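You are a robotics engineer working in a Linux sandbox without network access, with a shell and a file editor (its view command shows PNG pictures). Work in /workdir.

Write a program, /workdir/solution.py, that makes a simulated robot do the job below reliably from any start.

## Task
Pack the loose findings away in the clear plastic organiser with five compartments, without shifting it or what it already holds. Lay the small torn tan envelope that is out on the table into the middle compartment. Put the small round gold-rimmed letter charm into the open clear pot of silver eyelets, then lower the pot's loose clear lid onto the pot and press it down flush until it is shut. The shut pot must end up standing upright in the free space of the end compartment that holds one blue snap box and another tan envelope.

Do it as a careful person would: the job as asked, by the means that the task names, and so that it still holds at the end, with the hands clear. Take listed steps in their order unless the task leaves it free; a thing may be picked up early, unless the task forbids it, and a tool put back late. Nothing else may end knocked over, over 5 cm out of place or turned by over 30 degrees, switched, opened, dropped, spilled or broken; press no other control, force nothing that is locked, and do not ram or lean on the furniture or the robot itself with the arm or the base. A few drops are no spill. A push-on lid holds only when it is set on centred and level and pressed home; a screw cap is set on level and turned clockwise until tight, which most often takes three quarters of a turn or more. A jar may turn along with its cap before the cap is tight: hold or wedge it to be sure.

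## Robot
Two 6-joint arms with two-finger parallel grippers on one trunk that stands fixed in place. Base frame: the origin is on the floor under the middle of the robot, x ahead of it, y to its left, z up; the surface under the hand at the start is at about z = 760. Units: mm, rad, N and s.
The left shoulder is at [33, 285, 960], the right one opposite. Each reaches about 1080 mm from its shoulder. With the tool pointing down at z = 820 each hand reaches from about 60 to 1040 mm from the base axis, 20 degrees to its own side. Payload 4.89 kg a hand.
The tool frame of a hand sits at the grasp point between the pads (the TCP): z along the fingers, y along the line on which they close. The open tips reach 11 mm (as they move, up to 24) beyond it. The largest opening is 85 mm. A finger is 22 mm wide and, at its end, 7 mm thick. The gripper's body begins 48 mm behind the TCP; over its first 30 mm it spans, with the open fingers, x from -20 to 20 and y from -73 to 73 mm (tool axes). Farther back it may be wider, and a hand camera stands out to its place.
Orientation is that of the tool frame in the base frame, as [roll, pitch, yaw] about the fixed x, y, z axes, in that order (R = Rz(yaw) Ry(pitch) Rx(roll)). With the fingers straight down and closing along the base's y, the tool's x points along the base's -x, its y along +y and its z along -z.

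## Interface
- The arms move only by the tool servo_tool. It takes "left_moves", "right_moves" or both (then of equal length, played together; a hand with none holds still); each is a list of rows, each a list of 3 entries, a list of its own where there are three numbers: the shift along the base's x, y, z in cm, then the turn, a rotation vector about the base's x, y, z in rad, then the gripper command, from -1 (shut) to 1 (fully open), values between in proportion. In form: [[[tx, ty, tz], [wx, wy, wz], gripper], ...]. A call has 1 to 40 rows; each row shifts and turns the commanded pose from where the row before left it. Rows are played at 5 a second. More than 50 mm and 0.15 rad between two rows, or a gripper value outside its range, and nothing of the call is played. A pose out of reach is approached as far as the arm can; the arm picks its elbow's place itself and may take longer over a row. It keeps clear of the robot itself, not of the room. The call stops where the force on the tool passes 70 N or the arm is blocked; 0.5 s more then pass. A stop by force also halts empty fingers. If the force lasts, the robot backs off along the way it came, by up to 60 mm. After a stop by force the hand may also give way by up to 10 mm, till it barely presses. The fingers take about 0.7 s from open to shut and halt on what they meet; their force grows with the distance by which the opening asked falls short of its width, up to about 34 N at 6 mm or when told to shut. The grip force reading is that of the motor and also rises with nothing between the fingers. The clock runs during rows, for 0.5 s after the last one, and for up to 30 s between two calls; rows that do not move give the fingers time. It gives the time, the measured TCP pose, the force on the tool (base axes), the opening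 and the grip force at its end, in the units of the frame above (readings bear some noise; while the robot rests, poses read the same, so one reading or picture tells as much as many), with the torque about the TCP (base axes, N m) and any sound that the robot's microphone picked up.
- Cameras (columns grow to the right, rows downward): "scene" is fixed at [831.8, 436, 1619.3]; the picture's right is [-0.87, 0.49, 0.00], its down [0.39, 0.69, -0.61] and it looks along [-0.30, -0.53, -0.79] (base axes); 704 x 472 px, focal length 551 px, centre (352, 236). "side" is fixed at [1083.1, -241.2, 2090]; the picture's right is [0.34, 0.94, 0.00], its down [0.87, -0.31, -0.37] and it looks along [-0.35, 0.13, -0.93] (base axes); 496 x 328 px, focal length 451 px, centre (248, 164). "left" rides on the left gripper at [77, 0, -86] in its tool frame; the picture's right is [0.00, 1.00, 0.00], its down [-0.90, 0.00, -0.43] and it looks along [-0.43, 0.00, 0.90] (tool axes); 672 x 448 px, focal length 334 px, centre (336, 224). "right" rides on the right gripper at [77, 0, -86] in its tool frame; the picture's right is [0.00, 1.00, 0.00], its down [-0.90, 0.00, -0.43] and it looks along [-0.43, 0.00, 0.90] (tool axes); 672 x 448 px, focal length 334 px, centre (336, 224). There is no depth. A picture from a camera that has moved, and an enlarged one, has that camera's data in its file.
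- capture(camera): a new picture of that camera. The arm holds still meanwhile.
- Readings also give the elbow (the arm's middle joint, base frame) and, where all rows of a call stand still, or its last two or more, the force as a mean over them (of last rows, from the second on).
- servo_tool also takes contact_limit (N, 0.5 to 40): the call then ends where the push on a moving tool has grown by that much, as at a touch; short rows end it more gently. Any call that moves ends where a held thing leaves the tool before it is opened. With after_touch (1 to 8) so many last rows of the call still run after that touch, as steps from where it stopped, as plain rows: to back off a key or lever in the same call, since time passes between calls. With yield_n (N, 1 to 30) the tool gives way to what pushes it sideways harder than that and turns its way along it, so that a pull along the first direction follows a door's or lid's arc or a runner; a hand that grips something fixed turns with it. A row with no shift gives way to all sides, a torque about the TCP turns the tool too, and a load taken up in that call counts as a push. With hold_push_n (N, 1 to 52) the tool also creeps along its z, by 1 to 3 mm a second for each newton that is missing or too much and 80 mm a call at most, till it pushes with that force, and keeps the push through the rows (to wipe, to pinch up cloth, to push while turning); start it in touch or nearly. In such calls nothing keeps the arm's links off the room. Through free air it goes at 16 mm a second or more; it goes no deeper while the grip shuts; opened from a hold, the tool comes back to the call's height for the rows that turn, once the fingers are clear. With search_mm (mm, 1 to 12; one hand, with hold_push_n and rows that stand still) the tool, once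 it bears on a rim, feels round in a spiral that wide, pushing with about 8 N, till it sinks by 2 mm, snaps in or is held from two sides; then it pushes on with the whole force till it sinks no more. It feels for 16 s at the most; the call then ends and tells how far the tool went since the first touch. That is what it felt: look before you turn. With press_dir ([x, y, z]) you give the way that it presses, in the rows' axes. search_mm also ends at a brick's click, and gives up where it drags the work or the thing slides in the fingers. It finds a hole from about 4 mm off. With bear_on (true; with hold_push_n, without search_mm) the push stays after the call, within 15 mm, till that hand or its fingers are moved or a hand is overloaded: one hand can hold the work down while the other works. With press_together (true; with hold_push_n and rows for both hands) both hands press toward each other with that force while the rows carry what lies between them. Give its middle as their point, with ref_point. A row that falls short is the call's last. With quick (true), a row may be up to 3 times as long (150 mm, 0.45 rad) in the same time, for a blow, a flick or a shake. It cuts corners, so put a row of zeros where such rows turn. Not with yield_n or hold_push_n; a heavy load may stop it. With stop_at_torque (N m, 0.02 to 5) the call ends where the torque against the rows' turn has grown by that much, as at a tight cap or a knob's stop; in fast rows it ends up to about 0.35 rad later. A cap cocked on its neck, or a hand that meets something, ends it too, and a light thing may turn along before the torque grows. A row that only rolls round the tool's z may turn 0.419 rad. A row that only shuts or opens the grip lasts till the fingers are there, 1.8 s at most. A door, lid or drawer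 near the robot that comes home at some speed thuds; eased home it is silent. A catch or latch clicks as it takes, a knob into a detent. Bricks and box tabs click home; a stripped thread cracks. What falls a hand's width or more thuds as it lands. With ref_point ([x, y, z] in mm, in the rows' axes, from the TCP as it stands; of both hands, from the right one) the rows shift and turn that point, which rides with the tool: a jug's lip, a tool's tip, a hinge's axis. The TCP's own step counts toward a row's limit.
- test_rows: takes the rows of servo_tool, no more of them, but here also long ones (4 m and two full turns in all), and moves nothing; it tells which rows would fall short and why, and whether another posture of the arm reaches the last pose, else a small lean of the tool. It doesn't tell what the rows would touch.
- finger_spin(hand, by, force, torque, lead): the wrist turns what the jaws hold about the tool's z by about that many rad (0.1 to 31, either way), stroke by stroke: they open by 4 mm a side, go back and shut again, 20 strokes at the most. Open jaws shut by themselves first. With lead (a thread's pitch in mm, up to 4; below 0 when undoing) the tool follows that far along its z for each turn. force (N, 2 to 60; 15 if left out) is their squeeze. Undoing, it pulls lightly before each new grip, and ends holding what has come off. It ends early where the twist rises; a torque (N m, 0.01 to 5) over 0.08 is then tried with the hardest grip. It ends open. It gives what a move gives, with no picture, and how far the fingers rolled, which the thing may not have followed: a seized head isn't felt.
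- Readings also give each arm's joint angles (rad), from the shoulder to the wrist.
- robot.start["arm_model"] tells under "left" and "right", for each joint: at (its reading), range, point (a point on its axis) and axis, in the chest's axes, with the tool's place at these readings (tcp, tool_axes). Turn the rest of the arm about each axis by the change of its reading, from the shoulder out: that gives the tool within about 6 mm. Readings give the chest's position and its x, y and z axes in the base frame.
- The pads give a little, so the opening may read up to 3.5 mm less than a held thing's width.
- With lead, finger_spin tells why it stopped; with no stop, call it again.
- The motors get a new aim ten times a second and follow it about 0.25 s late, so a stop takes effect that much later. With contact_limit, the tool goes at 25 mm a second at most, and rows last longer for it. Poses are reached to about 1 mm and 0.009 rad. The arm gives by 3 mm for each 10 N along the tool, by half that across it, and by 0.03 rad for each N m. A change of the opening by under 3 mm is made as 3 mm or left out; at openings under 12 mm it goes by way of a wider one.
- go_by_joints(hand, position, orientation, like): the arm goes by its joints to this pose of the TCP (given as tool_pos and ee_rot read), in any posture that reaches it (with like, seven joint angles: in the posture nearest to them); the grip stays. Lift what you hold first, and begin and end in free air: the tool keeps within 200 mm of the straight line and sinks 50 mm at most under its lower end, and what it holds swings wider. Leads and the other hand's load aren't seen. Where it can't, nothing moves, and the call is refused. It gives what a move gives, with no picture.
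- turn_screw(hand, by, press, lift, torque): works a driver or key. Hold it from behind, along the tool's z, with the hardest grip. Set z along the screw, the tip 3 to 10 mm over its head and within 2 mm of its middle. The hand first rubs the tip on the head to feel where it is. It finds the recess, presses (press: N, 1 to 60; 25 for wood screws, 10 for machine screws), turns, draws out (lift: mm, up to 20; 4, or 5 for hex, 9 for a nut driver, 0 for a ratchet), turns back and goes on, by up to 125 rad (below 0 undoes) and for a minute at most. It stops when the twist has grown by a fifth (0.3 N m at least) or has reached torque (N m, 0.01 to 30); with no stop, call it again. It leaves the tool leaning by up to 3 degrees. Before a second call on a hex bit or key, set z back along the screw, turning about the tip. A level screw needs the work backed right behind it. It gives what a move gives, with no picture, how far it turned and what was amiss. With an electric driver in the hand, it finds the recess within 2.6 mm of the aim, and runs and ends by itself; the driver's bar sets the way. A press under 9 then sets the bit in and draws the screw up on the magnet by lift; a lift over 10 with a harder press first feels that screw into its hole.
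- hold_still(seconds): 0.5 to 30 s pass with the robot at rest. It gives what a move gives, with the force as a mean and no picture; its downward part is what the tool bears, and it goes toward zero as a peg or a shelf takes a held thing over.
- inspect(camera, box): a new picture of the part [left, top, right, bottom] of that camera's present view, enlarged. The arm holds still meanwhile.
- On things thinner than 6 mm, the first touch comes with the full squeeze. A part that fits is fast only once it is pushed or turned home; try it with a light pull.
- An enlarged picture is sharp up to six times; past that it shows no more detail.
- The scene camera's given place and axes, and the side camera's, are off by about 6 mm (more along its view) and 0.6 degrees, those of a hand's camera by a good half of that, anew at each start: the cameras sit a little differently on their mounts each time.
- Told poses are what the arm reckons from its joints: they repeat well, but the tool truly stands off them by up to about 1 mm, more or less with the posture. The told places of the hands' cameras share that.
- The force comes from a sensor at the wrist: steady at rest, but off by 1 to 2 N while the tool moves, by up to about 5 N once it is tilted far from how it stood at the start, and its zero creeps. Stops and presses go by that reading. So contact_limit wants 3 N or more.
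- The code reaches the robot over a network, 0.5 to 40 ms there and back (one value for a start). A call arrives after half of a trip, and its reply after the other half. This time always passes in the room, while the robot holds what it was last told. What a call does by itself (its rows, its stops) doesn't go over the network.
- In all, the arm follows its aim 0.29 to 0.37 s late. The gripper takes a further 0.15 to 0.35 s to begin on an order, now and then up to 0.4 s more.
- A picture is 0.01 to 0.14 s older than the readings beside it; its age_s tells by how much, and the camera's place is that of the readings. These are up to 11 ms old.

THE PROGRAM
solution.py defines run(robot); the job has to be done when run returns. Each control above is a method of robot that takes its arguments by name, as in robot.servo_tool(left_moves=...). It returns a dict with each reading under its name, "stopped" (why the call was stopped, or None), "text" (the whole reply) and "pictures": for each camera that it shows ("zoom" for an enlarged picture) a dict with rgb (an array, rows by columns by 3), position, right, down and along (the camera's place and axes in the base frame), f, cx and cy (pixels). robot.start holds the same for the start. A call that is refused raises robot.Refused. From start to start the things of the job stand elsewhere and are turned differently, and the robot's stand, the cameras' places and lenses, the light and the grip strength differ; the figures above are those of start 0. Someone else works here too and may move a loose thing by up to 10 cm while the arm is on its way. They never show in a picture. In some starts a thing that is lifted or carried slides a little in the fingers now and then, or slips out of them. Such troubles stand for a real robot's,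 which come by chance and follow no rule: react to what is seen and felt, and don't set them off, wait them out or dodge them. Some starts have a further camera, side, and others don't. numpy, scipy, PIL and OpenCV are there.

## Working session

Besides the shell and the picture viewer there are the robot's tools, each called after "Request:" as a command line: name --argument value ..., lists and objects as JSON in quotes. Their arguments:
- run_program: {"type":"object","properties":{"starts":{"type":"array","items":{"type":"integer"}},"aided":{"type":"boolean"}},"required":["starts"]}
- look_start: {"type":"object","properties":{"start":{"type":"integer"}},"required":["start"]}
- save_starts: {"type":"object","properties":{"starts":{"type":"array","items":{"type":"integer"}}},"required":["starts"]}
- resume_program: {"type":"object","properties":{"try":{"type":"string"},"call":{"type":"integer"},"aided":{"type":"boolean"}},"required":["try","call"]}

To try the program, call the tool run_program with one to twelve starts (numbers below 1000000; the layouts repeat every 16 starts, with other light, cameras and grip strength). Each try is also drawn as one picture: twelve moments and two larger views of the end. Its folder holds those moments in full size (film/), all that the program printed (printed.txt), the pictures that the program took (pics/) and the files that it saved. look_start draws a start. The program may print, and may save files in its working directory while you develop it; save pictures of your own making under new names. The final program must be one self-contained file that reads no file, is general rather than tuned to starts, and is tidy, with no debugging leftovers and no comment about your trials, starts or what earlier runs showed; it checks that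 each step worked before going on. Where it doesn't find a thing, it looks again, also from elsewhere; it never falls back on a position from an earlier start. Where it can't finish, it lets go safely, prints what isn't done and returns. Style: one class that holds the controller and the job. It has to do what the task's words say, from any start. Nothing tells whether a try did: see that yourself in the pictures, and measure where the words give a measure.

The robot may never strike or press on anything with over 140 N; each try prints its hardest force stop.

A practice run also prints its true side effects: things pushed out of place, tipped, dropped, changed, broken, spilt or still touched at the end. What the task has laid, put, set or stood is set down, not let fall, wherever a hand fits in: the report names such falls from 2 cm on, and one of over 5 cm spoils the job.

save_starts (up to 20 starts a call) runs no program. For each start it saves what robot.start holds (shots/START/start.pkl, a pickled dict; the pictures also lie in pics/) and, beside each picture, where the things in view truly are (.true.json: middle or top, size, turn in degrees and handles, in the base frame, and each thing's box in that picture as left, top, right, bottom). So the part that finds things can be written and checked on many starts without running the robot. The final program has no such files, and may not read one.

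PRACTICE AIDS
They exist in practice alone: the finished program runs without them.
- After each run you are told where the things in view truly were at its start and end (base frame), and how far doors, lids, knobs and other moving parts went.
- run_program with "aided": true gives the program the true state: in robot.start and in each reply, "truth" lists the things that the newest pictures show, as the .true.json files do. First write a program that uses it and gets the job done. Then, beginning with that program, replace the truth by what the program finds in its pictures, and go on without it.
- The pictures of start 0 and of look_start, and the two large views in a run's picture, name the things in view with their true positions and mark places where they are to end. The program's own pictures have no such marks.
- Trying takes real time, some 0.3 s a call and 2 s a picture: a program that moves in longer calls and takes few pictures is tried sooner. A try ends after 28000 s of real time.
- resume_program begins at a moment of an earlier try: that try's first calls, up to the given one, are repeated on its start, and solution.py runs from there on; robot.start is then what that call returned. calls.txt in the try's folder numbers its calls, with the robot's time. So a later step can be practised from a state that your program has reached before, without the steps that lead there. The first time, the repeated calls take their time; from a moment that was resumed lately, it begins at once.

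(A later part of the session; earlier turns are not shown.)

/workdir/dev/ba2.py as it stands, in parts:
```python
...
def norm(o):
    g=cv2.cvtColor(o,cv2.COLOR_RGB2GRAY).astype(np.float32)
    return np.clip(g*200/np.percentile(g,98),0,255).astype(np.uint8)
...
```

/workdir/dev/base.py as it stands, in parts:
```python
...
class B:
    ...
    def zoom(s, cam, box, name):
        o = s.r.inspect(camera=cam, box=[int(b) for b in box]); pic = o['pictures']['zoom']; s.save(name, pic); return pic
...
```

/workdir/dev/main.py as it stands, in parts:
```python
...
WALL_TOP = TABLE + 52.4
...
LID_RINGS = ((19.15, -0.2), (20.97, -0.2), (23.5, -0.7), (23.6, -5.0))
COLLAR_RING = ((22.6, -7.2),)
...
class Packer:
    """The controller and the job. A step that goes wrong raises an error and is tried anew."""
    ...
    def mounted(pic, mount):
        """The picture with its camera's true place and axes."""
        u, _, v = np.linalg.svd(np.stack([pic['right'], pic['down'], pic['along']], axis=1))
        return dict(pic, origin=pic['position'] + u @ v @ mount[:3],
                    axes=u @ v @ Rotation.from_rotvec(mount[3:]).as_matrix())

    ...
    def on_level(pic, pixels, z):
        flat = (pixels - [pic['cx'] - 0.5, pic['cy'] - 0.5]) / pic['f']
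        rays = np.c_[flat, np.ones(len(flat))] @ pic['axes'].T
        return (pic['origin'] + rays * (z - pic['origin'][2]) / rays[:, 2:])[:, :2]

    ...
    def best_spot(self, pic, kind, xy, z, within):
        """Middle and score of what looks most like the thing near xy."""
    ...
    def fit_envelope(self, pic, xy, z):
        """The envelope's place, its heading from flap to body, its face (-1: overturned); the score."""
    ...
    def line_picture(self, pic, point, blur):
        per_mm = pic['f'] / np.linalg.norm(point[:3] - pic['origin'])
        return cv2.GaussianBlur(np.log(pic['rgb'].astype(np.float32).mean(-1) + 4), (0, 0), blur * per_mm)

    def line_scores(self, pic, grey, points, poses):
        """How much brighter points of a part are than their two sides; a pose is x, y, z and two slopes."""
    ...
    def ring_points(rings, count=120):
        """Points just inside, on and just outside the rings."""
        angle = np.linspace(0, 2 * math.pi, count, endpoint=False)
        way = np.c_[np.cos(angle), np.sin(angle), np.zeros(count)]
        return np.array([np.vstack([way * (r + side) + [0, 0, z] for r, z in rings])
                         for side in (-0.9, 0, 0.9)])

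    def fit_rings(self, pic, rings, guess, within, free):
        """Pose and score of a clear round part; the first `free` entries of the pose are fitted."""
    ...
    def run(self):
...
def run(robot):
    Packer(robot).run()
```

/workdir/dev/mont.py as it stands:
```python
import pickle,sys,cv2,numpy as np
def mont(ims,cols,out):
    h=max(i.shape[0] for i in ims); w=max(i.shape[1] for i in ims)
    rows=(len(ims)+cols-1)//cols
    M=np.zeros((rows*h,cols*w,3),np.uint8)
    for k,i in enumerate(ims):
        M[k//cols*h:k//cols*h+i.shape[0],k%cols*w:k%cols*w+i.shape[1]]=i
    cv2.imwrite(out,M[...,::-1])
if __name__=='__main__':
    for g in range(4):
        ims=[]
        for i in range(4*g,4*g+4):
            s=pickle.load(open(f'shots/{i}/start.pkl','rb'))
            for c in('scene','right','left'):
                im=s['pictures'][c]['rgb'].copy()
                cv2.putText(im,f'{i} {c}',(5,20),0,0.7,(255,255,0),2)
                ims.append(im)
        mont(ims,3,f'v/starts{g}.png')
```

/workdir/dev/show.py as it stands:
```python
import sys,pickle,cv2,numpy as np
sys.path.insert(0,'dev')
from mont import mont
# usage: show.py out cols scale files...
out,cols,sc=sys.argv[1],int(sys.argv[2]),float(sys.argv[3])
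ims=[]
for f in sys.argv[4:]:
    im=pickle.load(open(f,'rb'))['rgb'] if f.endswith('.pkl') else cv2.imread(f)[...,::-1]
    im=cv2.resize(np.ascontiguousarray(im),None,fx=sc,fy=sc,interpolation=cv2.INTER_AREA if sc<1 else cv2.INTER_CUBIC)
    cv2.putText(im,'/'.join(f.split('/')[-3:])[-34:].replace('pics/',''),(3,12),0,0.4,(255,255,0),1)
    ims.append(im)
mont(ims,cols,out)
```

View /tmp/a.png

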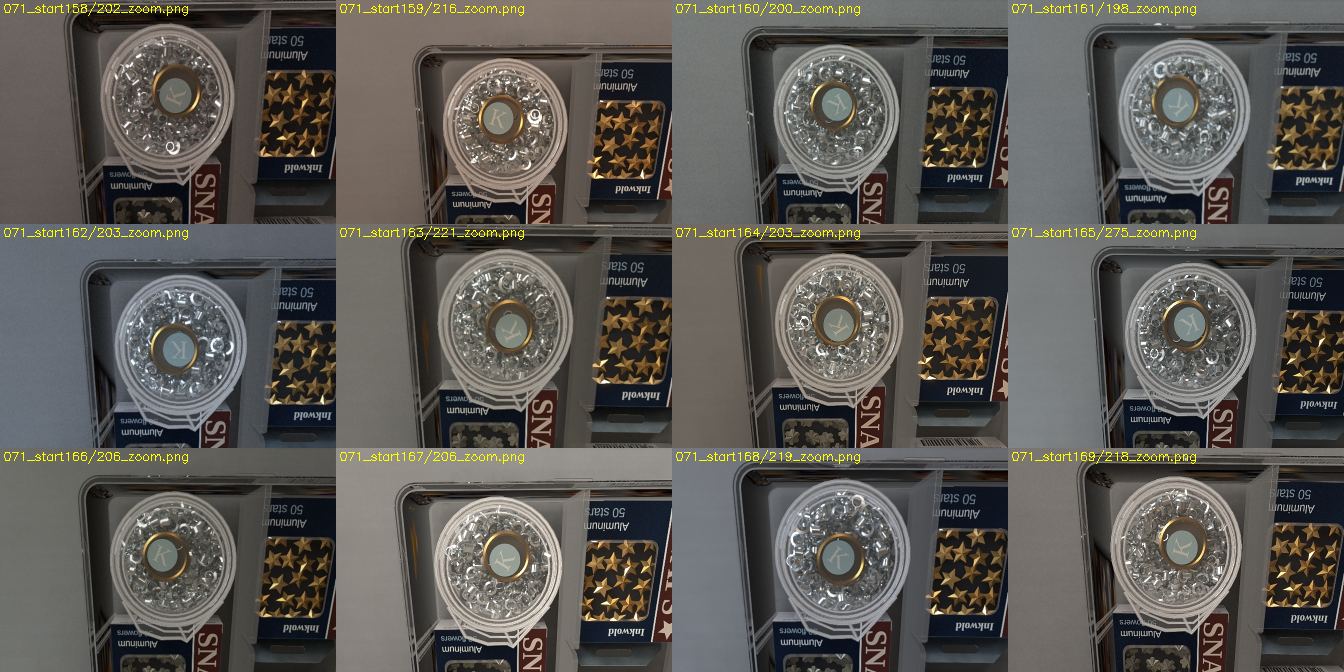

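```bash
cd /workdir && cat > dev/flush.py <<'EOF'
import sys,json,glob,cv2,numpy as np
sys.path.insert(0,'dev')
from main import *
P=Packer.__new__(Packer); P.yaw=lambda:0.0
def load(f):
    j=json.load(open(f[:-4]+'.json')); j=j['camera'] if isinstance(j.get('camera'),dict) else j
    j={k:(np.array(v) if isinstance(v,list) else v) for k,v in j.items()}
    j['rgb']=cv2.imread(f)[...,::-1]
    return P.mounted(j,np.zeros(6))
for d in sys.argv[1:]:
    f=sorted(glob.glob(f'runs/{d}/pics/*zoom.png'))[-2]; pic=load(f)
    z=WALL_TOP+2.5+11; h,w=pic['rgb'].shape[:2]
    xy=P.on_level(pic,np.array([[w/2,h/2]]),z)[0]
    lid,s=max((P.fit_rings(pic,LID_RINGS,np.r_[xy+[dx,0],z+dz],7,5) for dz in(-3,3) for dx in(-6,0,6)),key=lambda t:t[1])
    g=P.line_picture(pic,lid,0.2); dz=np.arange(-1.5,2.6,0.1)
    sc=P.line_scores(pic,g,P.ring_points(COLLAR_RING),lid-np.outer(dz,[0,0,1,0,0]))
    print(d,'lid score %.2f'%s,'gap over flush %.1f mm'%dz[np.argmax(sc)],'(%.2f)'%sc.max())
EOF
python3 dev/flush.py 067_start154 067_start132 067_start150 067_start124 $(for s in $(seq 158 169); do echo 071_start$s; done); cat runs/071_start166/pics/$(ls runs/071_start166/pics | grep zoom.json | tail -1) | head -c 600
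```

```text
067_start154 lid score 0.91 gap over flush 0.9 mm (0.77)
067_start132 lid score 0.90 gap over flush 1.0 mm (0.75)
067_start150 lid score 0.89 gap over flush 0.1 mm (0.69)
067_start124 lid score 0.87 gap over flush 0.1 mm (0.69)
071_start158 lid score 0.87 gap over flush 0.0 mm (0.68)
071_start159 lid score 0.88 gap over flush -0.1 mm (0.64)
071_start160 lid score 0.87 gap over flush 0.0 mm (0.69)
071_start161 lid score 0.88 gap over flush 0.0 mm (0.68)
071_start162 lid score 0.86 gap over flush 0.0 mm (0.70)
071_start163 lid score 0.89 gap over flush 0.0 mm (0.73)
071_start164 lid score 0.87 gap over flush 0.0 mm (0.64)
071_start165 lid score 0.90 gap over flush 0.0 mm (0.73)
071_start166 lid score 0.88 gap over flush 0.0 mm (0.71)
071_start167 lid score 0.90 gap over flush -0.1 mm (0.74)
071_start168 lid score 0.88 gap over flush 0.0 mm (0.71)
071_start169 lid score 0.89 gap over flush 0.1 mm (0.71)
{"position": [734.4, -59.4, 950.5], "right": [0.0013, 1.0, 0.0006], "down": [0.9037, -0.0014, 0.4283], "along": [0.4283, 0.0, -0.9037], "f": 813.0, "cx": 338.4, "cy": 545.4, "age_s": 0.04}
```

```bash
cd /workdir && python3 - <<'EOF'
import json,glob,subprocess
bay={158:(798,99),159:(748,99),160:(848,49),161:(798,99),162:(748,49),163:(798,149),164:(748,99),165:(798,49),166:(798,49),167:(798,99),168:(848,99),169:(748,49)}
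F=[]
for s,(x,y) in bay.items():
    c=[f for f in sorted(glob.glob(f'runs/071_start{s}/pics/*zoom.json')) if (lambda j:abs(j['right'][0])>0.99 and abs(j['position'][0]-(x-13))<8 and abs(j['position'][1]-y)<25 and 975<j['position'][2]<1005)(json.load(open(f)))]
    F.append(c[-1][:-5]+'.png')
subprocess.run(['python3','dev/show.py','/tmp/a.png','4','0.5']+F)
EOF
```

```text
Traceback (most recent call last):
  File "<stdin>", line 6, in <module>
IndexError: list index out of range
```

View /tmp/a.png

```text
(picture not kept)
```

```bash
cd /workdir && python3 - <<'EOF'
import json,glob,subprocess,numpy as np
bay={158:(798,99),159:(748,99),160:(848,49),161:(798,99),162:(748,49),163:(798,149),164:(748,99),165:(798,49),166:(798,49),167:(798,99),168:(848,99),169:(748,49)}
F=[]
for s,(x,y) in bay.items():
    def d(f):
        j=json.load(open(f)); return np.linalg.norm(np.array(j['position'])-[x-13,y,993])+200*(1-abs(j['right'][0]))
    f=min(sorted(glob.glob(f'runs/071_start{s}/pics/*zoom.json'))[::-1],key=d)
    F.append(f[:-5]+'.png')
subprocess.run(['python3','dev/show.py','/tmp/b.png','4','0.5']+F)
EOF
```

```text
(no output)
```

View /tmp/b.png

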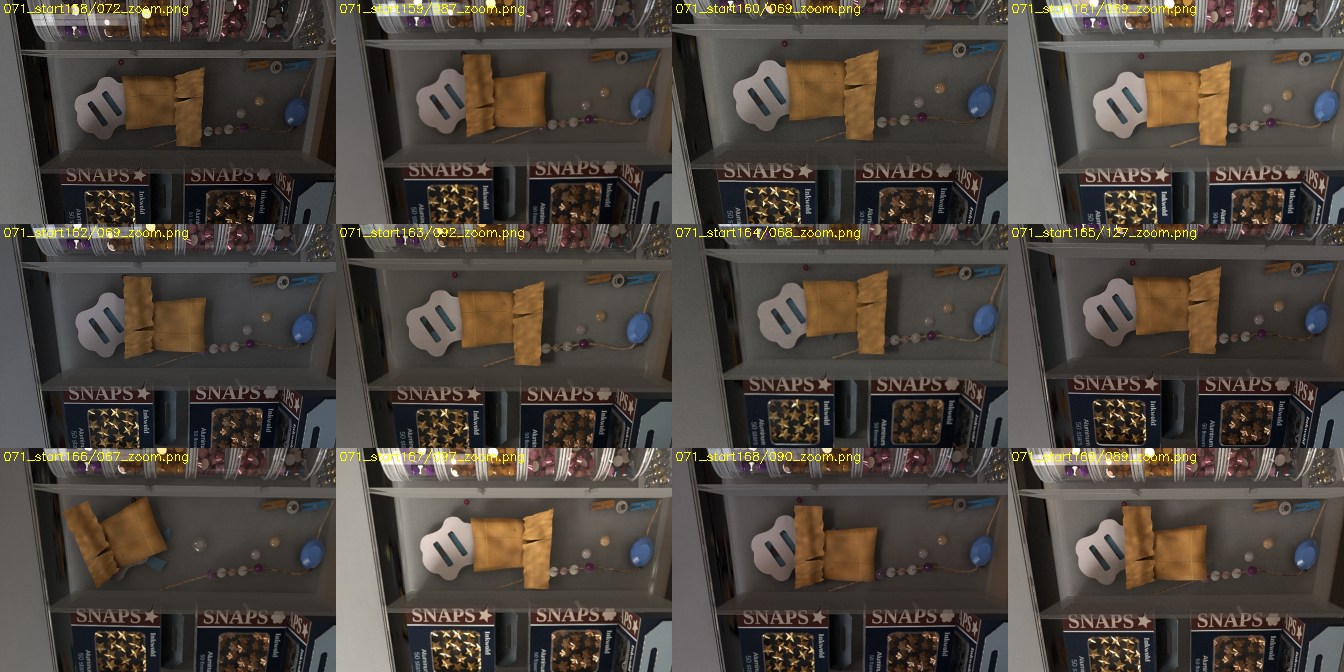

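```bash
cd /workdir && python3 - <<'EOF'
import sys,json,glob,cv2,numpy as np
sys.path.insert(0,'dev')
from main import *
P=Packer.__new__(Packer); P.yaw=lambda:0.0
def load(f):
    j=json.load(open(f[:-4]+'.json')); j={k:(np.array(v) if isinstance(v,list) else v) for k,v in j.items()}
    j['rgb']=cv2.imread(f)[...,::-1]
    return P.mounted(j,np.zeros(6))
for s in (159,163,165,168,169):
    out=[]
    for f in sorted(glob.glob(f'runs/071_start{s}/pics/*zoom.png'))[16:34]:
        pic=load(f)
        if not 930<pic['origin'][2]<975: continue
        h,w=pic['rgb'].shape[:2]; xy=P.on_level(pic,np.array([[w/2,h/2]]),765)[0]
        m,sc=P.best_spot(pic,'envelope',xy,765,40)
        if sc<0.3: continue
        p,sc=P.fit_envelope(pic,m,765)
        t=(round(p[0]),round(p[1]),round(np.degrees(p[2])),int(p[3]))
        if not out or np.abs(np.subtract(t,out[-1][1])).max()>1: out.append((f[-12:-9],t))
    print(s,out)
EOF
```

```text
159 [('046', (547, 100, 42, 1)), ('063', (595, 85, 36, 1)), ('065', (595, 85, 34, 1)), ('098', (797, 3, -94, 1)), ('105', (807, -31, -166, -1))]
163 [('045', (687, 337, -124, 1)), ('046', (687, 337, -122, 1)), ('068', (645, 423, -124, 1))]
165 [('046', (506, -14, 128, 1)), ('064', (573, 8, 156, 1)), ('106', (607, 35, 156, 1))]
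168 [('046', (528, 208, -48, 1)), ('065', (590, 252, -34, 1)), ('067', (591, 252, -36, 1))]
169 [('046', (479, 282, 34, 1)), ('065', (560, 336, 44, 1)), ('067', (560, 335, 46, 1))]
```

```bash
cd /workdir && cmp solution.py runs/071_start169/solution.py && echo "identical to the file that ran"; grep -nE "open\(|truth|pickle|imwrite|sleep|print\(" solution.py; python3 -c "import ast;ast.parse(open('solution.py').read());print('parses')"
```

```text
identical to the file that ran
1010:                print(f'{what}: {trouble}')
1028:        print('Not done: ' + '; '.join(left) if left else 'All is packed.')
parses
```

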